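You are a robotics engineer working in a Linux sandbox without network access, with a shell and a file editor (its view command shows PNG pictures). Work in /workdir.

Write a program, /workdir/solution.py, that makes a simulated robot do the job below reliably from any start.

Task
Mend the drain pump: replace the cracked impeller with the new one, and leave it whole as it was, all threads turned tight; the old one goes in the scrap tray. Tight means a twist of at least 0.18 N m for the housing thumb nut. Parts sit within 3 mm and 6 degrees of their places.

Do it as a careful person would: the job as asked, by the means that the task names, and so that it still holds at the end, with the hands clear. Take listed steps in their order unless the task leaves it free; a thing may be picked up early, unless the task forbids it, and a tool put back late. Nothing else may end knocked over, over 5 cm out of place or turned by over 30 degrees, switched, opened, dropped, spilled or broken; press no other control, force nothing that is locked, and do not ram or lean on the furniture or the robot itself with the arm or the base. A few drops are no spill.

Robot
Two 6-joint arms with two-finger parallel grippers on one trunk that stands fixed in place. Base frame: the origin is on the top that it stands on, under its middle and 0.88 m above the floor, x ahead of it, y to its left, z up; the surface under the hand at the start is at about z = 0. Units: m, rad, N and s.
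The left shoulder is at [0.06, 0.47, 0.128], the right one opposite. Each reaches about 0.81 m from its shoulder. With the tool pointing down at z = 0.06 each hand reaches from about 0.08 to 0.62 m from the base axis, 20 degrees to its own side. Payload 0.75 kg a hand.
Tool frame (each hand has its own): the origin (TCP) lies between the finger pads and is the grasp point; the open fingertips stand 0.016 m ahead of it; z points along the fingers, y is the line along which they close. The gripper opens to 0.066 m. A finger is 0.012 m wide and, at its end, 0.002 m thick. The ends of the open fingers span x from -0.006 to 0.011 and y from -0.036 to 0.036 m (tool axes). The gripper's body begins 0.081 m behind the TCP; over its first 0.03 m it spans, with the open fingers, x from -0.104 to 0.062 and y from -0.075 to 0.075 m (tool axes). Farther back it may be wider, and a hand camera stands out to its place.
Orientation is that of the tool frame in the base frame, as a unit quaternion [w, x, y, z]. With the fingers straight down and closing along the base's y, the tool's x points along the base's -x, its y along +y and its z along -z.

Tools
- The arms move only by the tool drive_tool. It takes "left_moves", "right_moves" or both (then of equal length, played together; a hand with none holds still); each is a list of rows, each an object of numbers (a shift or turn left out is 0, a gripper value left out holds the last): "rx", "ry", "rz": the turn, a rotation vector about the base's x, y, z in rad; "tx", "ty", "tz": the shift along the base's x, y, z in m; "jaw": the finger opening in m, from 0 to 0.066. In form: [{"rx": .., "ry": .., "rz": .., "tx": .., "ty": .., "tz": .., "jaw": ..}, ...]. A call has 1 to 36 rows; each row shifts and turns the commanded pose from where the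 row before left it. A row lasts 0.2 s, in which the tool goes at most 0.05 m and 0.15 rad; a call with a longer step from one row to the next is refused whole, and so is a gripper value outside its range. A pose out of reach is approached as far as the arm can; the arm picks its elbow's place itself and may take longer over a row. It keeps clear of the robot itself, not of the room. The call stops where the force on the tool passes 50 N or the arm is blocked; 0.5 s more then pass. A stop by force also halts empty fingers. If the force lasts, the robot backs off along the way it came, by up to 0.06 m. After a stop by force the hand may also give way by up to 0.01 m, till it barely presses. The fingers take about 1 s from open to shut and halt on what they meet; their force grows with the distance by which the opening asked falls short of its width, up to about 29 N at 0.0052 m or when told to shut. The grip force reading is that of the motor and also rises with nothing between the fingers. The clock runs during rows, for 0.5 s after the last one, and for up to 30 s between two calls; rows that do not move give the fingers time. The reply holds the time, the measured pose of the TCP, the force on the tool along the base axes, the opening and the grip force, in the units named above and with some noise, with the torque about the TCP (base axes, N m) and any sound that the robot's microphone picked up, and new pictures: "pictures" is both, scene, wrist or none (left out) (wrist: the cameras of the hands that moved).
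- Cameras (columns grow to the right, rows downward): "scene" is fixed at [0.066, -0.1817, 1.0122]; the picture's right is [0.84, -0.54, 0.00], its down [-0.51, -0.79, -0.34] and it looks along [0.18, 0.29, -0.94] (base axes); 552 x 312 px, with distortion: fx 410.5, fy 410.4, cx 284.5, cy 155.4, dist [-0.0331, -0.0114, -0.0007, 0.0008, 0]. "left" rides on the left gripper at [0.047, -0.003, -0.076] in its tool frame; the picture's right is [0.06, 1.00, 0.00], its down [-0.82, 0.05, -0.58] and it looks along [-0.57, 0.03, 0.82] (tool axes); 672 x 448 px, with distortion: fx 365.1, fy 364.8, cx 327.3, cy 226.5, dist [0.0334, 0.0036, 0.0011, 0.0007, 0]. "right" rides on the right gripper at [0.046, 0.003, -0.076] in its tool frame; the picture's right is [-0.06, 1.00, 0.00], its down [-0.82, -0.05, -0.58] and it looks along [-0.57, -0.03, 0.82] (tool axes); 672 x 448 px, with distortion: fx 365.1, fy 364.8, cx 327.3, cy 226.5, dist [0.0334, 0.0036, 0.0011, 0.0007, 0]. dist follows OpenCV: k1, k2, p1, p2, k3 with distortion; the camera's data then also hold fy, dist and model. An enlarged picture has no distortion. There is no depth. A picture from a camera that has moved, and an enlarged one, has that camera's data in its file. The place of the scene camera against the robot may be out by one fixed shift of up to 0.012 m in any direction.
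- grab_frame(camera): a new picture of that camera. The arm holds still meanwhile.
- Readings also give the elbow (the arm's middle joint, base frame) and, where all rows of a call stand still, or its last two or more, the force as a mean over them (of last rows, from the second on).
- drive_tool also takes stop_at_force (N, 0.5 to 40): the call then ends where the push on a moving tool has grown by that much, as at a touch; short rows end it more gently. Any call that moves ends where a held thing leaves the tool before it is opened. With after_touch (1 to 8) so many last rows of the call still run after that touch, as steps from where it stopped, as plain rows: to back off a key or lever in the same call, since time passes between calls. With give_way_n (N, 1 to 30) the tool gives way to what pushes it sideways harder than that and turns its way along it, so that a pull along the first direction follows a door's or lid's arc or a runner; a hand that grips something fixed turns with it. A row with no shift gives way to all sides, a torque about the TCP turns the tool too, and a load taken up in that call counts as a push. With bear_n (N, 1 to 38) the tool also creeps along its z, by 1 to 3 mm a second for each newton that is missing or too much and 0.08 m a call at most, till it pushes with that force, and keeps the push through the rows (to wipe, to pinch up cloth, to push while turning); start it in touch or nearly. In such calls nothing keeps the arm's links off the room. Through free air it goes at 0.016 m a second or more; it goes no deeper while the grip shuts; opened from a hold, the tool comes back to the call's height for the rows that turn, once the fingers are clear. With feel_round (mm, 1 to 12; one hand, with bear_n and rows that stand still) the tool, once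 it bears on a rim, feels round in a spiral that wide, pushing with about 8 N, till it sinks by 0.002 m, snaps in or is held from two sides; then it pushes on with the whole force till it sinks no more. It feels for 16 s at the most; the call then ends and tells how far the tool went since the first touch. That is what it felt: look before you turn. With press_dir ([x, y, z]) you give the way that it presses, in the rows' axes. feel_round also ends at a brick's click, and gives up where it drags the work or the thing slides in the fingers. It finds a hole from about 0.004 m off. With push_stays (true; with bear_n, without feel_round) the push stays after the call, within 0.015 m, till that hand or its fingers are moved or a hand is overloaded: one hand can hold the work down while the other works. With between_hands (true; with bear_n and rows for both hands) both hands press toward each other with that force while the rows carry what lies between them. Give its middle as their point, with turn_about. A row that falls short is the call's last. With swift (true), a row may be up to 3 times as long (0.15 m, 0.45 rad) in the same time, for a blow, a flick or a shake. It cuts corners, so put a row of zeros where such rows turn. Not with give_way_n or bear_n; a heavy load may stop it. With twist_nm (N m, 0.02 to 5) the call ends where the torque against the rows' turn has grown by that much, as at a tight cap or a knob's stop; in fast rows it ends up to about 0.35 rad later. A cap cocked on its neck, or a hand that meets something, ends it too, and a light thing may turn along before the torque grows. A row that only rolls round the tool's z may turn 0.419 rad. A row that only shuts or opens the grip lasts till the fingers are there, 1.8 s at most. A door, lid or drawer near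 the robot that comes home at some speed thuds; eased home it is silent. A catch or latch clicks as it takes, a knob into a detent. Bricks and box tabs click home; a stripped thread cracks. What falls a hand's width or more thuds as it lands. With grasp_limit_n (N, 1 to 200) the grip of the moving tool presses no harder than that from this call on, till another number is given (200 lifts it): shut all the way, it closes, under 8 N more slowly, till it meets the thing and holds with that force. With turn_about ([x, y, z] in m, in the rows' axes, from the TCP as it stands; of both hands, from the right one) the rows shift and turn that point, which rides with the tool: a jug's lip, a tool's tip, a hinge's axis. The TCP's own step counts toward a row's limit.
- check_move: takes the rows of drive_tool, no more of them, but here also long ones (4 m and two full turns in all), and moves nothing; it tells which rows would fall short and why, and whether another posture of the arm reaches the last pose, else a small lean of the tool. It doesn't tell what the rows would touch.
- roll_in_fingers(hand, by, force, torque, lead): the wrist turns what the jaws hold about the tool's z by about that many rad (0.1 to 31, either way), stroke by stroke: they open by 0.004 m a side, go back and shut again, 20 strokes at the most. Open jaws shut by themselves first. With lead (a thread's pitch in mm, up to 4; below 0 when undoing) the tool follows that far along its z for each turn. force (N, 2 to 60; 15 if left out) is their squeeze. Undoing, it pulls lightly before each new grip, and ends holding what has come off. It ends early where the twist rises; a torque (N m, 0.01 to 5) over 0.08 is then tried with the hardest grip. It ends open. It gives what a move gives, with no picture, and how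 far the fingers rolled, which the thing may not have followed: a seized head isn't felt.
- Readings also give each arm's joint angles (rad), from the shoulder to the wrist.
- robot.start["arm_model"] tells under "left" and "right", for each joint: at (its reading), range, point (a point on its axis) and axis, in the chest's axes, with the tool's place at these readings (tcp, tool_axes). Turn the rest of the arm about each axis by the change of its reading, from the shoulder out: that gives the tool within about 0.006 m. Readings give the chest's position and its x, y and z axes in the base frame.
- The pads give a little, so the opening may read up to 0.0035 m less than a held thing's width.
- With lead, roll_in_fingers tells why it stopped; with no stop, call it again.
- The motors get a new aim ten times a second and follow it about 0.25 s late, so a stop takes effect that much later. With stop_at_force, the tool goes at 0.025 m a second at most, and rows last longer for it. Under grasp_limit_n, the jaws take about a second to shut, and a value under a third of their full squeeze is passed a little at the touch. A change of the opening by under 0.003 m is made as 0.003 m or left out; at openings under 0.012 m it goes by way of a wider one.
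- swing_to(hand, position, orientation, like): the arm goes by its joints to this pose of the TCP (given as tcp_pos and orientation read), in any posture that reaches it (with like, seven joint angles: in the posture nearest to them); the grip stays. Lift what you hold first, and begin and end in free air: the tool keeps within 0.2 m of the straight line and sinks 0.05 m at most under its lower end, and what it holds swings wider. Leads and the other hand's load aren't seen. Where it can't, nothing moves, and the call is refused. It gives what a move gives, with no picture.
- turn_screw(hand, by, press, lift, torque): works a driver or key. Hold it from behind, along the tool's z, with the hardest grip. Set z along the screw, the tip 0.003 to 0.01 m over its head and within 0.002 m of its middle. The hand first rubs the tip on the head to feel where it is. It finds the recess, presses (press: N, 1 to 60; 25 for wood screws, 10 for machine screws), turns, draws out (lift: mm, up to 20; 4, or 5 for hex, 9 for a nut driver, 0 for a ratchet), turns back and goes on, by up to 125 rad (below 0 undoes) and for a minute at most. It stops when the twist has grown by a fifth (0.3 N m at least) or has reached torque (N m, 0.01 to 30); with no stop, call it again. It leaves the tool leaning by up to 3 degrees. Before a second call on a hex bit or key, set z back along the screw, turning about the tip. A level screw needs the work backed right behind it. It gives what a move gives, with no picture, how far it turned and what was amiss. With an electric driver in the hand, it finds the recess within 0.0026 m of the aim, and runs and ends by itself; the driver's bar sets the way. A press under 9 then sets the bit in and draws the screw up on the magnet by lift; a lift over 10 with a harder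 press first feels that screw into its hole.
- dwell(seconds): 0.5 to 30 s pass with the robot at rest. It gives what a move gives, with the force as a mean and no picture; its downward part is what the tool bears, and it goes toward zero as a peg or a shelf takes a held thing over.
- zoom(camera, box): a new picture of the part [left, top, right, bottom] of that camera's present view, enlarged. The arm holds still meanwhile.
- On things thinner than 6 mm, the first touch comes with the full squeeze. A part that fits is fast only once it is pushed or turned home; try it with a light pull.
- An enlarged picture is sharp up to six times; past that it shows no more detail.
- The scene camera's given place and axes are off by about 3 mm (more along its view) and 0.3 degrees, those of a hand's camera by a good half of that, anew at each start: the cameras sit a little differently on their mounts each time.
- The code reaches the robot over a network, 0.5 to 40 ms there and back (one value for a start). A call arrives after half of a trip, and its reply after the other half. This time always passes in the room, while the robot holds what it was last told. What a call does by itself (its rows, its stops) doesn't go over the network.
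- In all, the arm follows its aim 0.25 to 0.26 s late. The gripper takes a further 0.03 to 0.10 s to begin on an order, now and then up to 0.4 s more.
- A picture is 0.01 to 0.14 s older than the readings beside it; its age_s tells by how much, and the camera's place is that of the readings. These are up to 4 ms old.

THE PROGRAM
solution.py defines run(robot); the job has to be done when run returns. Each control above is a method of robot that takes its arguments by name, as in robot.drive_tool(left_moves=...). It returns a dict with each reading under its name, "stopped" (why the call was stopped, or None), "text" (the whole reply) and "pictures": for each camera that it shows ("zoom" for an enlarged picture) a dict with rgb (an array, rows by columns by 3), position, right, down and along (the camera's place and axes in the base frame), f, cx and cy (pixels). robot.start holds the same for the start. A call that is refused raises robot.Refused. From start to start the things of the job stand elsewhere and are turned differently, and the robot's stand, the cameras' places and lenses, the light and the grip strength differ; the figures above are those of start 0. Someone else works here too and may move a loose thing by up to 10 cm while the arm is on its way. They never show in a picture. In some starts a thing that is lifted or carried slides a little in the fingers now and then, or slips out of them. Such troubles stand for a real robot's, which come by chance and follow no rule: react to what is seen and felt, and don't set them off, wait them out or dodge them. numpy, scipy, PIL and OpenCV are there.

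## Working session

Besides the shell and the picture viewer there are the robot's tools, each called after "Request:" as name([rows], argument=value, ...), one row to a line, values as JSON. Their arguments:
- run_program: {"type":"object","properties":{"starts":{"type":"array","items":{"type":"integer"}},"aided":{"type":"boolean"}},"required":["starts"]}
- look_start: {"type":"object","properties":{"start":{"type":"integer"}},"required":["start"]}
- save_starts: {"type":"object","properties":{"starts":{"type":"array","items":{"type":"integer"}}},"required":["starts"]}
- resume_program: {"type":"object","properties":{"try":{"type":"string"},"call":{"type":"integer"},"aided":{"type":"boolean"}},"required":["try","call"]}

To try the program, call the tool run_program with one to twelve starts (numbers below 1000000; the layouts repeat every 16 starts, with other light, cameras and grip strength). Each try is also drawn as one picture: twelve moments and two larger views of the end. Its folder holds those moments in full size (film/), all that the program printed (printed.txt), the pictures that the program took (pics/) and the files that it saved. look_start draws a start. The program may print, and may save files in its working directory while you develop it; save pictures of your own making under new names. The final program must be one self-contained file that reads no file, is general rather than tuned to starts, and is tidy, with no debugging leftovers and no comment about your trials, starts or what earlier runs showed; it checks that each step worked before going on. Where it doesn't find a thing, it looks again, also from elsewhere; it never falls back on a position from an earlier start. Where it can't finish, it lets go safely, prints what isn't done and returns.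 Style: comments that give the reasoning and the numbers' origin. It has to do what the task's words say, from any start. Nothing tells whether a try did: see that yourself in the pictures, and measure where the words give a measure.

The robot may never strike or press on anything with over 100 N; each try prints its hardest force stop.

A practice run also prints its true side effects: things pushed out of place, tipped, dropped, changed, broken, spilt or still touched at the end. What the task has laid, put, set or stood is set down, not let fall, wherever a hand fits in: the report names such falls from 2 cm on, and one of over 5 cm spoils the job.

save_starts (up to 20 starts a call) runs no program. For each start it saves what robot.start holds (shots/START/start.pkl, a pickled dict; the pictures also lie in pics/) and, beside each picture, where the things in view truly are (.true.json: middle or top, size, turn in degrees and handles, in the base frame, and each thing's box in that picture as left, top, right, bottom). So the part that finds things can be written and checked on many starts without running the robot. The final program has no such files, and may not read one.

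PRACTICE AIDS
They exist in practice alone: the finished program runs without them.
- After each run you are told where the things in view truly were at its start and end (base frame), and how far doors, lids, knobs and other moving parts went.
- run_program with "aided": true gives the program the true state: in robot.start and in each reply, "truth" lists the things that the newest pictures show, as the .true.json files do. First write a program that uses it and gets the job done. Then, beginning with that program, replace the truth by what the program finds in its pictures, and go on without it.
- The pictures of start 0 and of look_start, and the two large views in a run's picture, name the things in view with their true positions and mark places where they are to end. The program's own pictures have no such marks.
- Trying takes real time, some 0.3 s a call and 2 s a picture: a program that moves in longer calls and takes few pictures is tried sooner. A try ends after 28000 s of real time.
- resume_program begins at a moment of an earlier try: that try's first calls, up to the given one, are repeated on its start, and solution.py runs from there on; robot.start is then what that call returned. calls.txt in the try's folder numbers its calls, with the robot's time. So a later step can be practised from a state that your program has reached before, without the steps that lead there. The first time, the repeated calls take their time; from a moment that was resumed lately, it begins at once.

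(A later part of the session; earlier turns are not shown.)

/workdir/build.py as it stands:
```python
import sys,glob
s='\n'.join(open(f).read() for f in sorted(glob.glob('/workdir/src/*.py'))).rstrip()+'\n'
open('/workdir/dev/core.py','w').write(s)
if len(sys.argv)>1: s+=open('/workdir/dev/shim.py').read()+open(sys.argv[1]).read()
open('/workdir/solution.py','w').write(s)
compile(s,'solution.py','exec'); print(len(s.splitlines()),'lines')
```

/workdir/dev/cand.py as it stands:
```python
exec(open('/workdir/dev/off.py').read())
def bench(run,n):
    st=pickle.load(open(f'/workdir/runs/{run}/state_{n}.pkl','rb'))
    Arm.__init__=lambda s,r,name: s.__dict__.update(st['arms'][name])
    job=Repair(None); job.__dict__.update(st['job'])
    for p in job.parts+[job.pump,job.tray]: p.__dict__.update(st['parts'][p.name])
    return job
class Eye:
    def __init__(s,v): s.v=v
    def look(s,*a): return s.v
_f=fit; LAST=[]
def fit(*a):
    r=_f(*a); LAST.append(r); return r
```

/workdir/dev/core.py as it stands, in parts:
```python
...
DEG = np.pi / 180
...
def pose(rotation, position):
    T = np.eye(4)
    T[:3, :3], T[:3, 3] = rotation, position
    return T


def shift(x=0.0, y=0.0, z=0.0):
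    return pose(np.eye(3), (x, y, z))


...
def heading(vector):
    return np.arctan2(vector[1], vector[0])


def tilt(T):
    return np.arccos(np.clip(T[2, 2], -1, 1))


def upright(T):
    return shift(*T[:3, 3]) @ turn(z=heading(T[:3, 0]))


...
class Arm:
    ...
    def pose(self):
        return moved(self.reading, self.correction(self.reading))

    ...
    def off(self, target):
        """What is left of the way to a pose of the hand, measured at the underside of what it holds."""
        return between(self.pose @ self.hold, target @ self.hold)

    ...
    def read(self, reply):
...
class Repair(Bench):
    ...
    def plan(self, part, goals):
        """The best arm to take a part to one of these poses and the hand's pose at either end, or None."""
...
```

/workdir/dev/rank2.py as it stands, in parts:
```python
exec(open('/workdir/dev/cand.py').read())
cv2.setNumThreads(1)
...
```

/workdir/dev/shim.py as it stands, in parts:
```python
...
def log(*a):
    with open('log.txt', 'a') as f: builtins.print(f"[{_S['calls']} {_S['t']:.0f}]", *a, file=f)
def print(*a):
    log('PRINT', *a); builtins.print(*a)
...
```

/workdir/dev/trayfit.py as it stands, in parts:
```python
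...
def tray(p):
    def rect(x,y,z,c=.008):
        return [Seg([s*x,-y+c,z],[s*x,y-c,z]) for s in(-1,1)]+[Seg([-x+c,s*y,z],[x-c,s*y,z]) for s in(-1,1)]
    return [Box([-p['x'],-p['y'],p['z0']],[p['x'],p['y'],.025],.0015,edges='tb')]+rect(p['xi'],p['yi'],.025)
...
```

```bash
cd /workdir && cat src_041/*.py > /tmp/core_041.py && cat > /tmp/p3.py <<'E'
import sys,os
os.environ['OMP_NUM_THREADS']='1'; os.environ['OPENBLAS_NUM_THREADS']='1'
exec(open('/workdir/dev/cand.py').read().replace("exec(open('/workdir/dev/off.py').read())","exec(open('/workdir/dev/off.py').read().replace('/workdir/dev/core.py',sys.argv[1]))"))
for f in sorted(glob.glob('/workdir/runs/039_*/log.txt')+glob.glob('/workdir/runs/040_*/log.txt')):
    run=f.split('/')[-2]
    for n,k in re.findall(r'\[(\d+) \d+\] ## CHECKPOINT ([45678]) ',open(f).read()):
        job=bench(run,int(n)); part=[job.old,job.new,job.housing,*job.nuts][int(k)-4]
        r=job.plan(part,[upright(job.tray.pose)@shift(z=.004) if k=='4' else job.pump.pose@part.seat])
        print(run,k,r and (r[0].name,*['%.0f/%.0f'%(heading(-T[:,0])/DEG,180-tilt(T)/DEG) for T in r[1:]]))
E
(python3 /tmp/p3.py /tmp/core_041.py > /tmp/a.txt & python3 /tmp/p3.py dev/core.py > /tmp/b.txt; wait); wc -l /tmp/a.txt /tmp/b.txt; diff /tmp/a.txt /tmp/b.txt | grep '^[<>]'
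```

```text
  120 /tmp/a.txt
  120 /tmp/b.txt
  240 total
< 039_start64 4 ('right', '90/15', '60/15')
> 039_start64 4 ('right', '90/15', '0/15')
< 039_start65 4 ('right', '88/15', '58/15')
> 039_start65 4 ('right', '88/15', '18/15')
< 039_start66 4 ('left', '-90/15', '-79/15')
< 039_start66 5 ('left', '-140/15', '-90/15')
> 039_start66 4 ('right', '90/15', '21/15')
> 039_start66 5 ('left', '-120/15', '-90/15')
< 039_start67 4 ('left', '-87/15', '-77/15')
> 039_start67 4 ('right', '93/15', '23/15')
< 039_start68 4 ('left', '-90/15', '-81/15')
> 039_start68 4 ('right', '90/15', '-1/15')
< 039_start70 4 ('right', '93/15', '63/15')
> 039_start70 4 ('right', '93/15', '23/15')
< 039_start71 4 ('right', '92/0', '62/0')
> 039_start71 4 ('right', '92/0', '22/0')
< 039_start72 4 ('right', '88/0', '58/0')
> 039_start72 4 ('right', '88/0', '38/0')
< 039_start73 4 ('right', '90/15', '61/15')
> 039_start73 4 ('right', '90/15', '1/15')
< 039_start74 4 ('right', '92/15', '63/15')
> 039_start74 4 ('right', '92/15', '3/15')
< 040_start1600 4 ('right', '90/15', '60/15')
> 040_start1600 4 ('right', '90/15', '20/15')
< 040_start160004 4 ('left', '-90/15', '-80/15')
> 040_start160004 4 ('right', '90/15', '20/15')
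< 040_start2401 4 ('right', '88/15', '59/15')
> 040_start2401 4 ('right', '88/15', '19/15')
< 040_start320005 4 ('right', '88/0', '58/0')
> 040_start320005 4 ('right', '88/0', '18/0')
< 040_start35202 4 ('left', '-90/15', '-79/15')
< 040_start35202 5 ('left', '-140/15', '-90/15')
> 040_start35202 4 ('right', '90/15', '21/15')
> 040_start35202 5 ('left', '-120/15', '-90/15')
< 040_start48003 4 ('left', '-87/15', '-77/15')
> 040_start48003 4 ('right', '93/15', '3/15')
< 040_start640006 4 ('right', '93/15', '64/15')
> 040_start640006 4 ('right', '93/15', '24/15')
< 040_start76 4 ('right', '86/15', '57/15')
> 040_start76 4 ('right', '86/15', '117/15')
< 040_start800007 4 ('right', '92/0', '43/0')
> 040_start800007 4 ('right', '92/0', '63/0')
```

```bash
cd /workdir && python3 build.py && cp solution.py dev/final_043.py && cp -r src src_043 && md5sum solution.py && tail -22 solution.py
```

```text
1508 lines
ed70247f8f20a89a10704653b90c80b1  solution.py
                (self.scrap, self.old, "scrap"),
                *((self.put_on, part, "put on") for part in (self.new, self.housing)),
                *((self.fasten, nut, "fasten") for nut in self.nuts),
                (self.keep_scrapped, self.old, "check the tray for")]


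def run(robot):
    job = Repair(robot)
    to_do = job.steps()
    try:
        while to_do:
            job.attempt(*to_do[0][:2])
            to_do.pop(0)
        print("The pump is mended.")
    except (GiveUp, robot.Refused) as why:
        print(f"Given up: {why}. Not done:", "; ".join(f"{verb} the {part.name}" for _, part, verb in to_do))
    for _ in range(3):
        try:
            job.let_go()
            return job.withdraw(job.busy)
        except (Setback, robot.Refused) as why:
            print(f"The hand is not yet clear: {why}.")
```

Request:
run_program(starts=[208,209,210,211,212,213,214,215,216,217,218,219])

```text
start 208: the program ran to its end; ended at 1751 s after 1267 calls; force stops 0; side effects: none; picture: runs/043_start208/film.png
truly, at the start (base frame, m): pump housing middle [0.23, 0.055, 0.125], turned -90.0 degrees; new impeller middle [0.436, 0.214, 0.02], turned -155.0 degrees; housing thumb nut middle [0.25, 0.102, 0.108], turned -90.0 degrees; housing thumb nut middle [0.25, 0.008, 0.108], turned -90.0 degrees; drainer scrap top [0.265, -0.105, 0.016], turned -90.0 degrees; ticket printer switch middle [0.475, -0.516, 0.078], turned to 40.0 degrees (shut 0.0, open 40.0); drain pump motor middle [0.25, 0.055, 0.064], turned -90.0 degrees; print key middle [0.518, -0.474, 0.098], slid to -0.0 (shut 0.0, open 0.003); wash card middle [0.246, -0.535, 0.001], turned -175.0 degrees; wash card middle [0.376, -0.524, 0.001], turned -98.0 degrees; order card middle [0.46, 0.036, 0.541], turned -180.0 degrees; drain pump work board middle [0.335, 0.016, 0.006], turned -90.0 degrees; ticket printer lid middle [0.593, -0.474, 0.101], turned to -0.0 degrees (shut 0.0, open 100.0); bag of socks middle [0.569, 0.211,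 0.548]; drain pump leaflet middle [0.605, 0.186, 0.133], turned -90.0 degrees; ticket roll middle [0.594, -0.474, 0.063], turned 90.0 degrees
truly, at the end (base frame, m): pump housing middle [0.23, 0.055, 0.125], turned -90.0 degrees; housing thumb nut middle [0.25, 0.102, 0.108], turned -96.0 degrees; housing thumb nut middle [0.25, 0.008, 0.108], turned 168.0 degrees; cracked impeller middle [0.265, -0.105, 0.027], turned -178.0 degrees; drainer scrap top [0.265, -0.105, 0.016], turned -90.0 degrees; wash card middle [0.246, -0.535, 0.001], turned -175.0 degrees; ticket printer switch middle [0.475, -0.516, 0.078], turned to 40.0 degrees (shut 0.0, open 40.0); wash card middle [0.376, -0.524, 0.001], turned -98.0 degrees; print key middle [0.518, -0.474, 0.098], slid to -0.0 (shut 0.0, open 0.003); token counter switch middle [0.5, -0.227, 0.029], turned to -0.0 degrees (shut 0.0, open 40.0); scrap tray middle [0.265, -0.105, 0.024], turned -90.0 degrees; ticket printer lid middle [0.593, -0.474, 0.101], turned to -0.0 degrees (shut 0.0, open 100.0); counter zero key middle [0.507, -0.192, 0.033], slid to -0.0 (shut 0.0, open 0.003); sealer time dial middle [0.541, 0.526, 0.027], turned to 180.0 degrees (shut 0.0, open 180.0); ticket roll middle [0.594, -0.474, 0.063], turned 90.0 degrees; drain pump motor middle [0.25, 0.055, 0.064], turned -90.0 degrees
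truly, parts that move: ticket printer switch turns from 0 (shut) to 40 (open) degrees: 40 at the start, 40 to 40 on the way, 40 at the end; print key slides from 0 (shut) to 3 (open) mm: -0 at the start, -0 to -0 on the way, -0 at the end; ticket printer lid turns from 0 (shut) to 100 (open) degrees: -0 at the start, -0 to -0 on the way, -0 at the end; token counter switch turns from 0 (shut) to 40 (open) degrees: -0 at the start, -0 to -0 on the way, -0 at the end; counter zero key slides from 0 (shut) to 3 (open) mm: -0 at the start, -0 to -0 on the way, -0 at the end; sealer time dial turns from 0 (shut) to 180 (open) degrees: 180 at the start, 180 to 180 on the way, 180 at the end; token counter weighing pan slides from -2 (shut) to 24 (open) mm: 0 at the start, 0 to 0 on the way, 0 at the end
Setback: the new impeller is not where it was.
The left thumb nut is down to -0.3 mm and took 0.30 N m.
The right thumb nut is down to 0.9 mm and took 0.35 N m.
The pump is mended.

start 209: the program ran to its end; ended at 1751 s after 1284 calls; force stops 0; side effects: none; picture: runs/043_start209/film.png
truly, at the start (base frame, m): pump housing middle [0.237, 0.058, 0.12], turned -92.0 degrees; new impeller middle [0.454, 0.19, 0.019], turned 131.0 degrees; housing thumb nut middle [0.26, 0.104, 0.103], turned -92.0 degrees; housing thumb nut middle [0.256, 0.01, 0.103], turned -92.0 degrees; cracked impeller middle [0.258, 0.057, 0.108], turned -92.0 degrees; drainer scrap top [0.266, -0.103, 0.011], turned -92.0 degrees; scrap tray middle [0.266, -0.103, 0.02], turned -92.0 degrees; drain pump motor middle [0.258, 0.057, 0.059], turned -92.0 degrees; order card middle [0.467, 0.028, 0.536], turned 178.0 degrees; sponge middle [0.473, -0.105, 0.551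]; drain pump work board middle [0.341, 0.014, 0.001], turned -92.0 degrees; counter zero key middle [0.504, -0.201, 0.028], slid to -0.0 (shut 0.0, open 0.003); drain pump leaflet middle [0.618, 0.172, 0.128], turned -92.0 degrees; token counter switch middle [0.495, -0.236, 0.024], turned to -0.0 degrees (shut 0.0, open 40.0); token counter weighing pan middle [0.583, -0.187, 0.08], slid to 0.0 (shut -0.002, open 0.024); folded tea towel middle [0.544, -0.265, 0.543], turned -92.0 degrees
truly, at the end (base frame, m): pump housing middle [0.236, 0.056, 0.12], turned -92.0 degrees; new impeller middle [0.257, 0.056, 0.108], turned 87.0 degrees; housing thumb nut middle [0.259, 0.103, 0.103], turned -140.0 degrees; housing thumb nut middle [0.255, 0.009, 0.103], turned 180.0 degrees; cracked impeller middle [0.266, -0.099, 0.023], turned -161.0 degrees; drainer scrap top [0.266, -0.104, 0.011], turned -92.0 degrees; wash card middle [0.228, -0.532, -0.004], turned -177.0 degrees; ticket printer switch middle [0.458, -0.524, 0.073], turned to 40.0 degrees (shut 0.0, open 40.0); print key middle [0.502, -0.484, 0.093], slid to -0.0 (shut 0.0, open 0.003); wash card middle [0.358, -0.528, -0.004], turned -100.0 degrees; token counter switch middle [0.495, -0.236, 0.024], turned to -0.0 degrees (shut 0.0, open 40.0); ticket printer lid middle [0.577, -0.487, 0.096], turned to -0.0 degrees (shut 0.0, open 100.0); scrap tray middle [0.266, -0.104, 0.02], turned -92.0 degrees; counter zero key middle [0.504, -0.201, 0.028], slid to -0.0 (shut 0.0, open 0.003); ticket roll middle [0.578, -0.487, 0.059], turned 88.0 degrees; drain pump motor middle [0.257, 0.056, 0.059], turned -92.0 degrees
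truly, parts that move: counter zero key slides from 0 (shut) to 3 (open) mm: -0 at the start, -0 to -0 on the way, -0 at the end; token counter switch turns from 0 (shut) to 40 (open) degrees: -0 at the start, -0 to -0 on the way, -0 at the end; token counter weighing pan slides from -2 (shut) to 24 (open) mm: 0 at the start, 0 to 0 on the way, 0 at the end; ticket printer switch turns from 0 (shut) to 40 (open) degrees: 40 at the start, 40 to 40 on the way, 40 at the end; print key slides from 0 (shut) to 3 (open) mm: -0 at the start, -0 to -0 on the way, -0 at the end; ticket printer lid turns from 0 (shut) to 100 (open) degrees: -0 at the start, -0 to -0 on the way, -0 at the end; sealer time dial turns from 0 (shut) to 180 (open) degrees: 120 at the start, 120 to 120 on the way, 120 at the end; sealer arm turns from 0 (shut) to 20 (open) degrees: -0 at the start, -0 to -0 on the way, -0 at the end
Setback: the left thumb nut is not where it was.
The left thumb nut is down to -0.2 mm and took 0.29 N m.
The right thumb nut is down to 0.9 mm and took 0.33 N m.
The pump is mended.

start 210: the program ran to its end; ended at 1682 s after 1214 calls; force stops 0; side effects: none; picture: runs/043_start210/film.png
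truly, at the start (base frame, m): pump housing middle [0.21, 0.079, 0.119], turned -90.0 degrees; new impeller middle [0.327, 0.081, 0.018], turned -91.0 degrees; housing thumb nut middle [0.231, 0.126, 0.102], turned -90.0 degrees; housing thumb nut middle [0.23, 0.032, 0.102], turned -90.0 degrees; drainer scrap top [0.244, -0.081, 0.01], turned -90.0 degrees; large coin middle [0.431, -0.471, 0.539], turned 6.0 degrees; large coin middle [0.427, -0.506, 0.539], turned 126.0 degrees; large coin middle [0.43, -0.439, 0.539], turned -82.0 degrees; coin dish middle [0.446, -0.473, 0.54], turned -89.0 degrees; large coin middle [0.43, -0.404, 0.539], turned -76.0 degrees; small coin middle [0.461, -0.473, 0.539], turned -110.0 degrees; large coin middle [0.466, -0.442, 0.539], turned -154.0 degrees; small coin middle [0.464, -0.509, 0.539], turned 140.0 degrees; large coin middle [0.464, -0.408, 0.539], turned -104.0 degrees; ticket printer switch middle [0.451, -0.495, 0.072], turned to 40.0 degrees (shut 0.0, open 40.0); drain pump motor middle [0.23, 0.079, 0.058], turned -90.0 degrees
truly, at the end (base frame, m): pump housing middle [0.211, 0.078, 0.119], turned -91.0 degrees; housing thumb nut middle [0.231, 0.125, 0.102], turned -57.0 degrees; housing thumb nut middle [0.23, 0.031, 0.102], turned 163.0 degrees; cracked impeller middle [0.249, -0.078, 0.022], turned -160.0 degrees; drainer scrap top [0.244, -0.082, 0.01], turned -90.0 degrees; ticket printer switch middle [0.451, -0.495, 0.072], turned to 40.0 degrees (shut 0.0, open 40.0); print key middle [0.494, -0.453, 0.093], slid to -0.0 (shut 0.0, open 0.003); wash card middle [0.221, -0.511, -0.005], turned -175.0 degrees; wash card middle [0.351, -0.502, -0.005], turned -98.0 degrees; ticket printer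 lid middle [0.569, -0.454, 0.095], turned to -0.0 degrees (shut 0.0, open 100.0); large coin middle [0.43, -0.404, 0.539], turned -76.0 degrees; large coin middle [0.43, -0.439, 0.539], turned -82.0 degrees; large coin middle [0.431, -0.471, 0.539], turned 6.0 degrees; token counter switch middle [0.478, -0.206, 0.023], turned to -0.0 degrees (shut 0.0, open 40.0); ticket roll middle [0.57, -0.454, 0.058], turned 90.0 degrees; coin dish middle [0.446, -0.473, 0.54], turned -89.0 degrees
truly, parts that move: ticket printer switch turns from 0 (shut) to 40 (open) degrees: 40 at the start, 40 to 40 on the way, 40 at the end; print key slides from 0 (shut) to 3 (open) mm: -0 at the start, -0 to -0 on the way, -0 at the end; ticket printer lid turns from 0 (shut) to 100 (open) degrees: -0 at the start, -0 to -0 on the way, -0 at the end; token counter switch turns from 0 (shut) to 40 (open) degrees: -0 at the start, -0 to -0 on the way, -0 at the end; counter zero key slides from 0 (shut) to 3 (open) mm: -0 at the start, -0 to -0 on the way, -0 at the end; token counter weighing pan slides from -2 (shut) to 24 (open) mm: 0 at the start, 0 to 0 on the way, 0 at the end; sealer time dial turns from 0 (shut) to 180 (open) degrees: 120 at the start, 120 to 120 on the way, 120 at the end
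The left thumb nut is down to -0.0 mm and took 0.30 N m.
The right thumb nut is down to 0.7 mm and took 0.28 N m.
The pump is mended.

start 211: the program ran to its end; ended at 1798 s after 1355 calls; force stops 0; side effects: none; picture: runs/043_start211/film.png
truly, at the start (base frame, m): pump housing middle [0.231, 0.069, 0.12], turned -87.0 degrees; new impeller middle [0.28, 0.191, 0.019], turned -46.0 degrees; housing thumb nut middle [0.248, 0.117, 0.103], turned -87.0 degrees; housing thumb nut middle [0.253, 0.023, 0.103], turned -87.0 degrees; cracked impeller middle [0.251, 0.07, 0.108], turned -87.0 degrees; drainer scrap top [0.274, -0.089, 0.011], turned -87.0 degrees; large coin middle [0.484, -0.431, 0.54], turned -67.0 degrees; large coin middle [0.475, -0.397, 0.54], turned -62.0 degrees; large coin middle [0.493, -0.461, 0.54], turned 21.0 degrees; coin dish middle [0.508, -0.46, 0.541], turned -74.0 degrees; large coin middle [0.509, -0.393, 0.54], turned -89.0 degrees; large coin middle [0.52, -0.424, 0.54], turned -140.0 degrees; ticket printer switch middle [0.506, -0.489, 0.073], turned to 40.0 degrees (shut 0.0, open 40.0); order card middle [0.462, 0.061, 0.537], turned -177.0 degrees; wash card middle [0.277, -0.519, -0.004], turned -172.0 degrees; print key middle [0.546, -0.445, 0.094], slid to -0.0 (shut 0.0, open 0.003)
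truly, at the end (base frame, m): pump housing middle [0.231, 0.068, 0.12], turned -87.0 degrees; housing thumb nut middle [0.249, 0.117, 0.103], turned 164.0 degrees; housing thumb nut middle [0.254, 0.023, 0.103], turned -178.0 degrees; cracked impeller middle [0.274, -0.088, 0.023], turned -178.0 degrees; drainer scrap top [0.275, -0.089, 0.011], turned -87.0 degrees; wash card middle [0.277, -0.519, -0.004], turned -172.0 degrees; wash card middle [0.407, -0.503, -0.004], turned -95.0 degrees; ticket printer switch middle [0.506, -0.489, 0.073], turned to 40.0 degrees (shut 0.0, open 40.0); print key middle [0.546, -0.445, 0.094], slid to -0.0 (shut 0.0, open 0.003); scrap tray middle [0.275, -0.089, 0.02], turned -87.0 degrees; large coin middle [0.475, -0.397, 0.54], turned -62.0 degrees; sealer time dial middle [0.517, 0.555, 0.022], turned to 0.0 degrees (shut 0.0, open 180.0); drain pump motor middle [0.251, 0.07, 0.059], turned -87.0 degrees; large coin middle [0.484, -0.431, 0.54], turned -67.0 degrees; ticket printer lid middle [0.621, -0.441, 0.096], turned to -0.0 degrees (shut 0.0, open 100.0); large coin middle [0.493, -0.461, 0.54], turned 21.0 degrees
truly, parts that move: ticket printer switch turns from 0 (shut) to 40 (open) degrees: 40 at the start, 40 to 40 on the way, 40 at the end; print key slides from 0 (shut) to 3 (open) mm: -0 at the start, -0 to -0 on the way, -0 at the end; token counter switch turns from 0 (shut) to 40 (open) degrees: -0 at the start, -0 to -0 on the way, -0 at the end; ticket printer lid turns from 0 (shut) to 100 (open) degrees: -0 at the start, -0 to -0 on the way, -0 at the end; sealer time dial turns from 0 (shut) to 180 (open) degrees: 0 at the start, 0 to 0 on the way, 0 at the end; counter zero key slides from 0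 (shut) to 3 (open) mm: -0 at the start, -0 to -0 on the way, -0 at the end; token counter weighing pan slides from -2 (shut) to 24 (open) mm: 0 at the start, 0 to 0 on the way, 0 at the end; sealer arm turns from 0 (shut) to 20 (open) degrees: -0 at the start, -0 to -0 on the way, -0 at the end
The left thumb nut is down to -0.0 mm and took 0.34 N m.
The right thumb nut is down to 0.8 mm and took 0.38 N m.
The pump is mended.

start 212: the program ran to its end; ended at 1714 s after 1227 calls; force stops 0; side effects: none; picture: runs/043_start212/film.png
truly, at the start (base frame, m): pump housing middle [0.196, 0.082, 0.118], turned -90.0 degrees; new impeller middle [0.326, 0.091, 0.016], turned -139.0 degrees; housing thumb nut middle [0.216, 0.128, 0.101], turned -90.0 degrees; housing thumb nut middle [0.216, 0.034, 0.101], turned -90.0 degrees; drainer scrap top [0.23, -0.079, 0.009], turned -90.0 degrees; scrap tray middle [0.23, -0.079, 0.017], turned -90.0 degrees; sponge middle [0.434, -0.059, 0.549]; order card middle [0.426, 0.06, 0.534], turned 180.0 degrees; drain pump motor middle [0.216, 0.081, 0.057], turned -90.0 degrees; drain pump work board middle [0.301, 0.041, -0.001], turned -90.0 degrees; bag of socks middle [0.536, 0.234, 0.54]; drain pump leaflet middle [0.572, 0.209, 0.125], turned -90.0 degrees; counter zero key middle [0.471, -0.169, 0.026], slid to -0.0 (shut 0.0, open 0.003); token counter weighing pan middle [0.549, -0.151, 0.078], slid to 0.0 (shut -0.002, open 0.024); token counter switch middle [0.464, -0.203, 0.022], turned to -0.0 degrees (shut 0.0, open 40.0); ink pad middle [0.585, -0.066, 0.541], turned -90.0 degrees
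truly, at the end (base frame, m): pump housing middle [0.196, 0.082, 0.118], turned -90.0 degrees; housing thumb nut middle [0.216, 0.128, 0.101], turned -117.0 degrees; housing thumb nut middle [0.216, 0.034, 0.101], turned -140.0 degrees; cracked impeller middle [0.229, -0.076, 0.02], turned -158.0 degrees; drainer scrap top [0.23, -0.079, 0.009], turned -90.0 degrees; ticket printer switch middle [0.436, -0.492, 0.07], turned to 40.0 degrees (shut 0.0, open 40.0); print key middle [0.479, -0.451, 0.091], slid to -0.0 (shut 0.0, open 0.003); wash card middle [0.337, -0.5, -0.007], turned -98.0 degrees; wash card middle [0.207, -0.509, -0.007], turned -175.0 degrees; ticket printer lid middle [0.554, -0.451, 0.094], turned to -0.0 degrees (shut 0.0, open 100.0); large coin middle [0.417, -0.399, 0.538], turned -76.0 degrees; large coin middle [0.417, -0.434, 0.538], turned -82.0 degrees; large coin middle [0.418, -0.466, 0.538], turned 6.0 degrees; ticket roll middle [0.555, -0.451, 0.056], turned 90.0 degrees; token counter switch middle [0.464, -0.203, 0.022], turned to -0.0 degrees (shut 0.0, open 40.0); coin dish middle [0.432, -0.468, 0.539], turned -89.0 degrees
truly, parts that move: counter zero key slides from 0 (shut) to 3 (open) mm: -0 at the start, -0 to -0 on the way, -0 at the end; token counter weighing pan slides from -2 (shut) to 24 (open) mm: 0 at the start, 0 to 0 on the way, 0 at the end; token counter switch turns from 0 (shut) to 40 (open) degrees: -0 at the start, -0 to -0 on the way, -0 at the end; ticket printer switch turns from 0 (shut) to 40 (open) degrees: 40 at the start, 40 to 40 on the way, 40 at the end; print key slides from 0 (shut) to 3 (open) mm: -0 at the start, -0 to -0 on the way, -0 at the end; ticket printer lid turns from 0 (shut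) to 100 (open) degrees: -0 at the start, -0 to -0 on the way, -0 at the end; sealer time dial turns from 0 (shut) to 180 (open) degrees: 120 at the start, 120 to 120 on the way, 120 at the end
The left thumb nut is down to 0.8 mm and took 0.28 N m.
The right thumb nut is down to -0.0 mm and took 0.32 N m.
The pump is mended.

start 213: the program ran to its end; ended at 1707 s after 1193 calls; force stops 0; side effects: none; picture: runs/043_start213/film.png
truly, at the start (base frame, m): pump housing middle [0.255, 0.011, 0.118], turned -92.0 degrees; new impeller middle [0.414, 0.139, 0.016], turned 135.0 degrees; housing thumb nut middle [0.277, 0.057, 0.101], turned -92.0 degrees; housing thumb nut middle [0.274, -0.037, 0.101], turned -92.0 degrees; cracked impeller middle [0.275, 0.01, 0.105], turned -92.0 degrees; drainer scrap top [0.285, -0.15, 0.009], turned -92.0 degrees; scrap tray middle [0.285, -0.15, 0.017], turned -92.0 degrees; drain pump motor middle [0.275, 0.01, 0.057], turned -92.0 degrees; drain pump work board middle [0.359, -0.032, -0.001], turned -92.0 degrees; sponge middle [0.489, -0.147, 0.549]; order card middle [0.484, -0.016, 0.534], turned 178.0 degrees; counter zero key middle [0.524, -0.246, 0.026], slid to -0.0 (shut 0.0, open 0.003); token counter switch middle [0.516, -0.281, 0.022], turned to -0.0 degrees (shut 0.0, open 40.0); token counter weighing pan middle [0.603, -0.23, 0.078], slid to 0.0 (shut -0.002, open 0.024); ink pad middle [0.635, -0.137, 0.541], turned -86.0 degrees; folded tea towel middle [0.565, -0.309, 0.541], turned -91.0 degrees
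truly, at the end (base frame, m): pump housing middle [0.254, 0.011, 0.118], turned -92.0 degrees; new impeller middle [0.275, 0.01, 0.105], turned 88.0 degrees; housing thumb nut middle [0.277, 0.057, 0.101], turned -178.0 degrees; housing thumb nut middle [0.274, -0.037, 0.101], turned -160.0 degrees; cracked impeller middle [0.285, -0.151, 0.02], turned -161.0 degrees; drainer scrap top [0.285, -0.15, 0.009], turned -92.0 degrees; wash card middle [0.251, -0.579, -0.007], turned -177.0 degrees; scrap tray middle [0.285, -0.15, 0.017], turned -92.0 degrees; print key middle [0.525, -0.528, 0.091], slid to -0.0 (shut 0.0, open 0.003); ticket printer switch middle [0.482, -0.569, 0.07], turned to 40.0 degrees (shut 0.0, open 40.0); wash card middle [0.382, -0.573, -0.007], turned -100.0 degrees; token counter switch middle [0.516, -0.281, 0.022], turned to -0.0 degrees (shut 0.0, open 40.0); counter zero key middle [0.524, -0.246, 0.026], slid to -0.0 (shut 0.0, open 0.003); weighing tray middle [0.291, 0.67, -0.001], turned -92.0 degrees; ticket printer lid middle [0.6, -0.53, 0.094], turned to -0.0 degrees (shut 0.0, open 100.0); sealer time dial middle [0.581, 0.471, 0.02], turned to 60.0 degrees (shut 0.0, open 180.0)
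truly, parts that move: counter zero key slides from 0 (shut) to 3 (open) mm: -0 at the start, -0 to -0 on the way, -0 at the end; token counter switch turns from 0 (shut) to 40 (open) degrees: -0 at the start, -0 to -0 on the way, -0 at the end; token counter weighing pan slides from -2 (shut) to 24 (open) mm: 0 at the start, 0 to 0 on the way, 0 at the end; ticket printer switch turns from 0 (shut) to 40 (open) degrees: 40 at the start, 40 to 40 on the way, 40 at the end; print key slides from 0 (shut) to 3 (open) mm: -0 at the start, -0 to -0 on the way, -0 at the end; ticket printer lid turns from 0 (shut) to 100 (open) degrees: -0 at the start, -0 to -0 on the way, -0 at the end; sealer time dial turns from 0 (shut) to 180 (open) degrees: 60 at the start, 60 to 60 on the way, 60 at the end
Setback: the left thumb nut is not where it was.
The left thumb nut is down to 0.9 mm and took 0.36 N m.
The right thumb nut is down to -0.0 mm and took 0.33 N m.
The pump is mended.

start 214: the program ran to its end; ended at 1851 s after 1357 calls; force stops 0; side effects: none; picture: runs/043_start214/film.png
truly, at the start (base frame, m): pump housing middle [0.253, 0.039, 0.118], turned -87.0 degrees; new impeller middle [0.425, 0.195, 0.017], turned -103.0 degrees; housing thumb nut middle [0.271, 0.087, 0.101], turned -87.0 degrees; housing thumb nut middle [0.275, -0.007, 0.101], turned -87.0 degrees; cracked impeller middle [0.273, 0.04, 0.106], turned -87.0 degrees; drainer scrap top [0.296, -0.119, 0.009], turned -87.0 degrees; drain pump motor middle [0.273, 0.04, 0.057], turned -87.0 degrees; scrap tray middle [0.296, -0.119, 0.018], turned -87.0 degrees; drain pump work board middle [0.36, 0.004, -0.001], turned -87.0 degrees; order card middle [0.484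, 0.031, 0.535], turned -177.0 degrees; drain pump leaflet middle [0.623, 0.216, 0.126], turned -85.0 degrees; counter zero key middle [0.542, -0.194, 0.026], slid to -0.0 (shut 0.0, open 0.003); token counter switch middle [0.537, -0.23, 0.022], turned to -0.0 degrees (shut 0.0, open 40.0); token counter weighing pan middle [0.619, -0.172, 0.078], slid to 0.0 (shut -0.002, open 0.024)
truly, at the end (base frame, m): pump housing middle [0.253, 0.038, 0.118], turned -87.0 degrees; new impeller middle [0.273, 0.04, 0.106], turned -147.0 degrees; housing thumb nut middle [0.271, 0.087, 0.101], turned -156.0 degrees; housing thumb nut middle [0.275, -0.007, 0.101], turned -175.0 degrees; cracked impeller middle [0.3, -0.118, 0.021], turned -157.0 degrees; drainer scrap top [0.296, -0.119, 0.009], turned -87.0 degrees; wash card middle [0.298, -0.549, -0.006], turned -172.0 degrees; wash card middle [0.428, -0.533, -0.006], turned -95.0 degrees; ticket printer switch middle [0.527, -0.52, 0.071], turned to 40.0 degrees (shut 0.0, open 40.0); print key middle [0.567, -0.476, 0.092], slid to -0.0 (shut 0.0, open 0.003); scrap tray middle [0.296, -0.119, 0.018], turned -87.0 degrees; token counter switch middle [0.537, -0.23, 0.022], turned to -0.0 degrees (shut 0.0, open 40.0); counter zero key middle [0.542, -0.194, 0.026], slid to -0.0 (shut 0.0, open 0.003); ticket printer lid middle [0.642, -0.472, 0.094], turned to -0.0 degrees (shut 0.0, open 100.0); weighing tray middle [0.234, 0.699, -0.001], turned -87.0 degrees; drain pump motor middle [0.273, 0.04, 0.057], turned -87.0 degrees
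truly, parts that move: counter zero key slides from 0 (shut) to 3 (open) mm: -0 at the start, -0 to -0 on the way, -0 at the end; token counter switch turns from 0 (shut) to 40 (open) degrees: -0 at the start, -0 to -0 on the way, -0 at the end; token counter weighing pan slides from -2 (shut) to 24 (open) mm: 0 at the start, 0 to 0 on the way, 0 at the end; ticket printer switch turns from 0 (shut) to 40 (open) degrees: 40 at the start, 40 to 40 on the way, 40 at the end; print key slides from 0 (shut) to 3 (open) mm: -0 at the start, -0 to -0 on the way, -0 at the end; ticket printer lid turns from 0 (shut) to 100 (open) degrees: -0 at the start, -0 to -0 on the way, -0 at the end; sealer time dial turns from 0 (shut) to 180 (open) degrees: 60 at the start, 60 to 60 on the way, 60 at the end; sealer arm turns from 0 (shut) to 20 (open) degrees: -0 at the start, -0 to -0 on the way, -0 at the end
The left thumb nut is down to 0.1 mm and took 0.36 N m.
The right thumb nut is down to 1.0 mm and took 0.31 N m.
The pump is mended.

start 215: the program ran to its end; ended at 1821 s after 1371 calls; force stops 0; side effects: none; picture: runs/043_start215/film.png
truly, at the start (base frame, m): pump housing middle [0.258, 0.001, 0.125], turned -89.0 degrees; new impeller middle [0.462, 0.13, 0.023], turned 72.0 degrees; housing thumb nut middle [0.277, 0.049, 0.108], turned -89.0 degrees; housing thumb nut middle [0.279, -0.045, 0.108], turned -89.0 degrees; cracked impeller middle [0.278, 0.002, 0.113], turned -89.0 degrees; drainer scrap top [0.297, -0.158, 0.016], turned -89.0 degrees; drain pump motor middle [0.278, 0.002, 0.064], turned -89.0 degrees; scrap tray middle [0.297, -0.158, 0.024], turned -89.0 degrees; drain pump work board middle [0.364, -0.036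, 0.006], turned -89.0 degrees; order card middle [0.488, -0.014, 0.541], turned -179.0 degrees; sponge middle [0.496, -0.143, 0.556]; counter zero key middle [0.54, -0.24, 0.033], slid to -0.0 (shut 0.0, open 0.003); token counter switch middle [0.534, -0.276, 0.029], turned to -0.0 degrees (shut 0.0, open 40.0); drain pump leaflet middle [0.63, 0.14, 0.133], turned -89.0 degrees; token counter weighing pan middle [0.618, -0.221, 0.085], slid to 0.0 (shut -0.002, open 0.024); folded tea towel middle [0.585, -0.301, 0.548], turned -88.0 degrees
truly, at the end (base frame, m): pump housing middle [0.258, 0.0, 0.125], turned -89.0 degrees; new impeller middle [0.278, 0.001, 0.113], turned 32.0 degrees; housing thumb nut middle [0.277, 0.048, 0.108], turned -115.0 degrees; housing thumb nut middle [0.279, -0.046, 0.108], turned -159.0 degrees; cracked impeller middle [0.297, -0.159, 0.027], turned -159.0 degrees; drainer scrap top [0.297, -0.158, 0.016], turned -89.0 degrees; wash card middle [0.287, -0.588, 0.001], turned -174.0 degrees; scrap tray middle [0.297, -0.158, 0.024], turned -89.0 degrees; ticket printer switch middle [0.516, -0.565, 0.078], turned to 40.0 degrees (shut 0.0, open 40.0); print key middle [0.557, -0.522, 0.098], slid to -0.0 (shut 0.0, open 0.003); token counter switch middle [0.534, -0.276, 0.029], turned to -0.0 degrees (shut 0.0, open 40.0); sealer time dial middle [0.558, 0.478, 0.027], turned to 180.0 degrees (shut 0.0, open 180.0); weighing tray middle [0.258, 0.661, 0.006], turned -89.0 degrees; counter zero key middle [0.54, -0.24, 0.033], slid to -0.0 (shut 0.0, open 0.003); ticket printer lid middle [0.632, -0.52, 0.101], turned to -0.0 degrees (shut 0.0, open 100.0); token counter weighing pan middle [0.618, -0.221, 0.085], slid to 0.0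 (shut -0.002, open 0.024)
truly, parts that move: counter zero key slides from 0 (shut) to 3 (open) mm: -0 at the start, -0 to -0 on the way, -0 at the end; token counter switch turns from 0 (shut) to 40 (open) degrees: -0 at the start, -0 to -0 on the way, -0 at the end; token counter weighing pan slides from -2 (shut) to 24 (open) mm: 0 at the start, 0 to 0 on the way, 0 at the end; ticket printer switch turns from 0 (shut) to 40 (open) degrees: 40 at the start, 40 to 40 on the way, 40 at the end; print key slides from 0 (shut) to 3 (open) mm: -0 at the start, -0 to -0 on the way, -0 at the end; ticket printer lid turns from 0 (shut) to 100 (open) degrees: -0 at the start, -0 to -0 on the way, -0 at the end; sealer time dial turns from 0 (shut) to 180 (open) degrees: 180 at the start, 180 to 180 on the way, 180 at the end; sealer arm turns from 0 (shut) to 20 (open) degrees: -0 at the start, -0 to -0 on the way, -0 at the end
The left thumb nut is down to 0.3 mm and took 0.33 N m.
The right thumb nut is down to 0.5 mm and took 0.34 N m.
The pump is mended.

start 216: the program ran to its end; ended at 1764 s after 1235 calls; force stops 0; side effects: none; picture: runs/043_start216/film.png
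truly, at the start (base frame, m): pump housing middle [0.253, 0.009, 0.121], turned -92.0 degrees; new impeller middle [0.448, 0.142, 0.02], turned -83.0 degrees; housing thumb nut middle [0.275, 0.055, 0.104], turned -92.0 degrees; housing thumb nut middle [0.271, -0.039, 0.104], turned -92.0 degrees; cracked impeller middle [0.273, 0.008, 0.109], turned -92.0 degrees; drainer scrap top [0.282, -0.152, 0.012], turned -92.0 degrees; drain pump motor middle [0.273, 0.008, 0.06], turned -92.0 degrees; scrap tray middle [0.282, -0.152, 0.021], turned -92.0 degrees; drain pump work board middle [0.357, -0.035, 0.002], turned -92.0 degrees; sponge middle [0.482, -0.149, 0.553]; order card middle [0.482, -0.019, 0.538], turned 178.0 degrees; counter zero key middle [0.52, -0.249, 0.029], slid to -0.0 (shut 0.0, open 0.003); clothes peg middle [0.572, 0.002, 0.545], turned -90.0 degrees; token counter switch middle [0.512, -0.284, 0.026], turned to -0.0 degrees (shut 0.0, open 40.0); bag of socks middle [0.594, 0.15, 0.545]; clothes peg jaw middle [0.589, 0.007, 0.545], turned to -0.0 degrees (shut 0.0, open 16.0)
truly, at the end (base frame, m): pump housing middle [0.252, 0.01, 0.121], turned -92.0 degrees; new impeller middle [0.273, 0.008, 0.109], turned -152.0 degrees; housing thumb nut middle [0.275, 0.055, 0.104], turned -158.0 degrees; housing thumb nut middle [0.271, -0.039, 0.104], turned 178.0 degrees; cracked impeller middle [0.283, -0.152, 0.024], turned -142.0 degrees; drainer scrap top [0.282, -0.152, 0.012], turned -92.0 degrees; scrap tray middle [0.282, -0.152, 0.021], turned -92.0 degrees; wash card middle [0.246, -0.581, -0.003], turned -177.0 degrees; print key middle [0.521, -0.531, 0.095], slid to -0.0 (shut 0.0, open 0.003); ticket printer switch middle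 [0.477, -0.572, 0.074], turned to 40.0 degrees (shut 0.0, open 40.0); wash card middle [0.377, -0.576, -0.003], turned -100.0 degrees; token counter switch middle [0.512, -0.284, 0.026], turned to -0.0 degrees (shut 0.0, open 40.0); counter zero key middle [0.52, -0.249, 0.029], slid to -0.0 (shut 0.0, open 0.003); weighing tray middle [0.292, 0.668, 0.002], turned -92.0 degrees; sealer time dial middle [0.581, 0.467, 0.023], turned to 120.0 degrees (shut 0.0, open 180.0); ticket printer lid middle [0.596, -0.534, 0.097], turned to -0.0 degrees (shut 0.0, open 100.0)
truly, parts that move: counter zero key slides from 0 (shut) to 3 (open) mm: -0 at the start, -0 to -0 on the way, -0 at the end; token counter switch turns from 0 (shut) to 40 (open) degrees: -0 at the start, -0 to -0 on the way, -0 at the end; clothes peg jaw turns from 0 (shut) to 16 (open) degrees: -0 at the start, -0 to -0 on the way, -0 at the end; ticket printer switch turns from 0 (shut) to 40 (open) degrees: 40 at the start, 40 to 40 on the way, 40 at the end; print key slides from 0 (shut) to 3 (open) mm: -0 at the start, -0 to -0 on the way, -0 at the end; ticket printer lid turns from 0 (shut) to 100 (open) degrees: -0 at the start, -0 to -0 on the way, -0 at the end; sealer time dial turns from 0 (shut) to 180 (open) degrees: 120 at the start, 120 to 120 on the way, 120 at the end; token counter weighing pan slides from -2 (shut) to 24 (open) mm: 0 at the start, 0 to 0 on the way, 0 at the end
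The left thumb nut is down to 0.6 mm and took 0.30 N m.
The right thumb nut is down to -0.1 mm and took 0.34 N m.
The pump is mended.

start 217: the program ran to its end; ended at 1722 s after 1273 calls; force stops 0; side effects: none; picture: runs/043_start217/film.png
truly, at the start (base frame, m): pump housing middle [0.233, 0.067, 0.118], turned -90.0 degrees; new impeller middle [0.269, 0.194, 0.016], turned 160.0 degrees; housing thumb nut middle [0.253, 0.114, 0.1], turned -90.0 degrees; housing thumb nut middle [0.253, 0.02, 0.1], turned -90.0 degrees; cracked impeller middle [0.253, 0.067, 0.105], turned -90.0 degrees; drainer scrap top [0.268, -0.093, 0.009], turned -90.0 degrees; drain pump motor middle [0.253, 0.067, 0.057], turned -90.0 degrees; ticket printer switch middle [0.478, -0.505, 0.07], turned to 40.0 degrees (shut 0.0, open 40.0); print key middle [0.52, -0.463, 0.091], slid to -0.0 (shut 0.0, open 0.003); wash card middle [0.248, -0.523, -0.007], turned -175.0 degrees; wash card middle [0.378, -0.513, -0.007], turned -98.0 degrees; order card middle [0.462, 0.039, 0.534], turned -178.0 degrees; drain pump work board middle [0.338, 0.027, -0.001], turned -90.0 degrees; ticket printer lid middle [0.595, -0.463, 0.093], turned to -0.0 degrees (shut 0.0, open 100.0); bag of socks middle [0.568, 0.22, 0.542]; drain pump leaflet middle [0.614, 0.174, 0.125], turned -90.0 degrees
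truly, at the end (base frame, m): pump housing middle [0.232, 0.068, 0.117], turned -90.0 degrees; new impeller middle [0.253, 0.067, 0.105], turned 149.0 degrees; housing thumb nut middle [0.253, 0.114, 0.1], turned -99.0 degrees; housing thumb nut middle [0.253, 0.02, 0.1], turned 126.0 degrees; cracked impeller middle [0.268, -0.091, 0.02], turned -161.0 degrees; drainer scrap top [0.268, -0.093, 0.009], turned -90.0 degrees; wash card middle [0.248, -0.523, -0.007], turned -175.0 degrees; ticket printer switch middle [0.478, -0.505, 0.07], turned to 40.0 degrees (shut 0.0, open 40.0); wash card middle [0.378, -0.513, -0.007], turned -98.0 degrees; print key middle [0.52, -0.463, 0.091], slid to -0.0 (shut 0.0, open 0.003); token counter switch middle [0.503, -0.216, 0.022], turned to -0.0 degrees (shut 0.0, open 40.0); scrap tray middle [0.268, -0.093, 0.017], turned -90.0 degrees; ticket printer lid middle [0.595, -0.463, 0.093], turned to -0.0 degrees (shut 0.0, open 100.0); counter zero key middle [0.51, -0.181, 0.026], slid to -0.0 (shut 0.0, open 0.003); sealer time dial middle [0.544, 0.537, 0.02], turned to 60.0 degrees (shut 0.0, open 180.0); drain pump motor middle [0.253, 0.067, 0.057], turned -90.0 degrees
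truly, parts that move: ticket printer switch turns from 0 (shut) to 40 (open) degrees: 40 at the start, 40 to 40 on the way, 40 at the end; print key slides from 0 (shut) to 3 (open) mm: -0 at the start, -0 to -0 on the way, -0 at the end; ticket printer lid turns from 0 (shut) to 100 (open) degrees: -0 at the start, -0 to -0 on the way, -0 at the end; token counter switch turns from 0 (shut) to 40 (open) degrees: -0 at the start, -0 to -0 on the way, -0 at the end; counter zero key slides from 0 (shut) to 3 (open) mm: -0 at the start, -0 to -0 on the way, -0 at the end; sealer time dial turns from 0 (shut) to 180 (open) degrees: 60 at the start, 60 to 60 on the way, 60 at the end; token counter weighing pan slides from -2 (shut) to 24 (open) mm: 0 at the start, 0 to 0 on the way, 0 at the end
The left thumb nut is down to 0.7 mm and took 0.34 N m.
The right thumb nut is down to -0.2 mm and took 0.35 N m.
The pump is mended.

start 218: the program ran to its end; ended at 1666 s after 1207 calls; force stops 0; side effects: none; picture: runs/043_start218/film.png
truly, at the start (base frame, m): pump housing middle [0.211, 0.053, 0.122], turned -88.0 degrees; new impeller middle [0.272, 0.214, 0.017], turned -141.0 degrees; housing thumb nut middle [0.23, 0.1, 0.105], turned -88.0 degrees; housing thumb nut middle [0.233, 0.006, 0.105], turned -88.0 degrees; drainer scrap top [0.251, -0.106, 0.013], turned -88.0 degrees; large coin middle [0.439, -0.449, 0.542], turned -83.0 degrees; large coin middle [0.439, -0.481, 0.542], turned 5.0 degrees; large coin middle [0.434, -0.516, 0.542], turned 124.0 degrees; large coin middle [0.44, -0.415, 0.542], turned -77.0 degrees; coin dish middle [0.454, -0.484, 0.543], turned -90.0 degrees; small coin middle [0.469, -0.485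, 0.542], turned -111.0 degrees; large coin middle [0.475, -0.453, 0.542], turned -156.0 degrees; large coin middle [0.473, -0.419, 0.542], turned -105.0 degrees; drain pump motor middle [0.231, 0.053, 0.061], turned -88.0 degrees; ticket printer switch middle [0.473, -0.512, 0.075], turned to 40.0 degrees (shut 0.0, open 40.0); order card middle [0.442, 0.04, 0.538], turned -178.0 degrees
truly, at the end (base frame, m): pump housing middle [0.211, 0.052, 0.122], turned -89.0 degrees; housing thumb nut middle [0.23, 0.1, 0.105], turned -134.0 degrees; housing thumb nut middle [0.233, 0.006, 0.105], turned -178.0 degrees; cracked impeller middle [0.257, -0.101, 0.025], turned -160.0 degrees; drainer scrap top [0.251, -0.106, 0.013], turned -88.0 degrees; ticket printer switch middle [0.473, -0.512, 0.075], turned to 40.0 degrees (shut 0.0, open 40.0); print key middle [0.514, -0.468, 0.095], slid to -0.0 (shut 0.0, open 0.003); wash card middle [0.244, -0.537, -0.002], turned -173.0 degrees; wash card middle [0.374, -0.523, -0.002], turned -96.0 degrees; token counter switch middle [0.489, -0.222, 0.026], turned to -0.0 degrees (shut 0.0, open 40.0); sealer time dial middle [0.508, 0.532, 0.024], turned to 180.0 degrees (shut 0.0, open 180.0); scrap tray middle [0.251, -0.106, 0.022], turned -88.0 degrees; ticket printer lid middle [0.589, -0.466, 0.098], turned to -0.0 degrees (shut 0.0, open 100.0); large coin middle [0.44, -0.415, 0.542], turned -77.0 degrees; large coin middle [0.439, -0.449, 0.542], turned -83.0 degrees; large coin middle [0.439, -0.481, 0.542], turned 5.0 degrees
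truly, parts that move: ticket printer switch turns from 0 (shut) to 40 (open) degrees: 40 at the start, 40 to 40 on the way, 40 at the end; print key slides from 0 (shut) to 3 (open) mm: -0 at the start, -0 to -0 on the way, -0 at the end; token counter switch turns from 0 (shut) to 40 (open) degrees: -0 at the start, -0 to -0 on the way, -0 at the end; counter zero key slides from 0 (shut) to 3 (open) mm: -0 at the start, -0 to -0 on the way, -0 at the end; ticket printer lid turns from 0 (shut) to 100 (open) degrees: -0 at the start, -0 to -0 on the way, -0 at the end; token counter weighing pan slides from -2 (shut) to 24 (open) mm: 0 at the start, 0 to 0 on the way, 0 at the end; sealer arm turns from 0 (shut) to 20 (open) degrees: -0 at the start, -0 to -0 on the way, -0 at the end; sealer time dial turns from 0 (shut) to 180 (open) degrees: 180 at the start, 180 to 180 on the way, 180 at the end
The left thumb nut is down to -0.1 mm and took 0.28 N m.
The right thumb nut is down to 0.9 mm and took 0.35 N m.
The pump is mended.

start 219: the program ran to its end; ended at 1657 s after 1130 calls; force stops 0; side effects: none; picture: runs/043_start219/film.png
truly, at the start (base frame, m): pump housing middle [0.236, 0.051, 0.116], turned -85.0 degrees; new impeller middle [0.323, 0.2, 0.015], turned 55.0 degrees; housing thumb nut middle [0.253, 0.1, 0.099], turned -85.0 degrees; housing thumb nut middle [0.26, 0.006, 0.099], turned -85.0 degrees; cracked impeller middle [0.257, 0.053, 0.104], turned -85.0 degrees; drainer scrap top [0.248, -0.093, 0.007], turned -2.0 degrees; drain pump motor middle [0.257, 0.053, 0.055], turned -85.0 degrees; scrap tray middle [0.248, -0.093, 0.016], turned -2.0 degrees; drain pump work board middle [0.345, 0.02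, -0.003], turned -85.0 degrees; order card middle [0.468, 0.05, 0.533], turned -175.0 degrees; bag of socks middle [0.562, 0.233, 0.539]; drain pump leaflet middle [0.6, 0.211, 0.124], turned -85.0 degrees; counter zero key middle [0.532, -0.174, 0.024], slid to -0.0 (shut 0.0, open 0.003); token counter switch middle [0.528, -0.209, 0.021], turned to -0.0 degrees (shut 0.0, open 40.0); token counter weighing pan middle [0.609, -0.15, 0.077], slid to 0.0 (shut -0.002, open 0.024); face towel middle [0.531, 0.473, 0.534], its own corners [[0.377, 0.61, 0.534], [0.392, 0.339, 0.534], [0.668, 0.346, 0.534], [0.654, 0.617, 0.534]], 100% lying open
truly, at the end (base frame, m): pump housing middle [0.233, 0.047, 0.116], turned -84.0 degrees; housing thumb nut middle [0.249, 0.095, 0.099], turned -130.0 degrees; housing thumb nut middle [0.258, 0.002, 0.1], turned -97.0 degrees; cracked impeller middle [0.254, -0.089, 0.019], turned -107.0 degrees; drainer scrap top [0.248, -0.093, 0.007], turned -2.0 degrees; wash card middle [0.298, -0.536, -0.008], turned -170.0 degrees; wash card middle [0.427, -0.515, -0.008], turned -93.0 degrees; ticket printer switch middle [0.526, -0.5, 0.069], turned to 40.0 degrees (shut 0.0, open 40.0); print key middle [0.565, -0.454, 0.09], slid to -0.0 (shut 0.0, open 0.003); scrap tray middle [0.248, -0.093, 0.016], turned -2.0 degrees; token counter switch middle [0.528, -0.209, 0.021], turned to -0.0 degrees (shut 0.0, open 40.0); drain pump motor middle [0.253, 0.048, 0.055], turned -84.0 degrees; counter zero key middle [0.532, -0.174, 0.024], slid to -0.0 (shut 0.0, open 0.003); ticket printer lid middle [0.64, -0.448, 0.092], turned to -0.0 degrees (shut 0.0, open 100.0); drain pump leaflet middle [0.6, 0.211, 0.124], turned -85.0 degrees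; face towel middle [0.531, 0.473, 0.534], its own corners [[0.377, 0.61, 0.534], [0.392, 0.339, 0.534], [0.668, 0.346, 0.534], [0.654, 0.617, 0.534]], 100% lying open
truly, parts that move: counter zero key slides from 0 (shut) to 3 (open) mm: -0 at the start, -0 to -0 on the way, -0 at the end; token counter switch turns from 0 (shut) to 40 (open) degrees: -0 at the start, -0 to -0 on the way, -0 at the end; token counter weighing pan slides from -2 (shut) to 24 (open) mm: 0 at the start, 0 to 0 on the way, 0 at the end; print key slides from 0 (shut) to 3 (open) mm: -0 at the start, -0 to -0 on the way, -0 at the end; ticket printer lid turns from 0 (shut) to 100 (open) degrees: -0 at the start, -0 to -0 on the way, -0 at the end; sealer time dial turns from 0 (shut) to 180 (open) degrees: 120 at the start, 120 to 120 on the way, 120 at the end; ticket printer switch turns from 0 (shut) to 40 (open) degrees: 40 at the start, 40 to 40 on the way, 40 at the end
The left thumb nut is down to 0.9 mm and took 0.28 N m.
The right thumb nut is down to 0.1 mm and took 0.33 N m.
The pump is mended.
```

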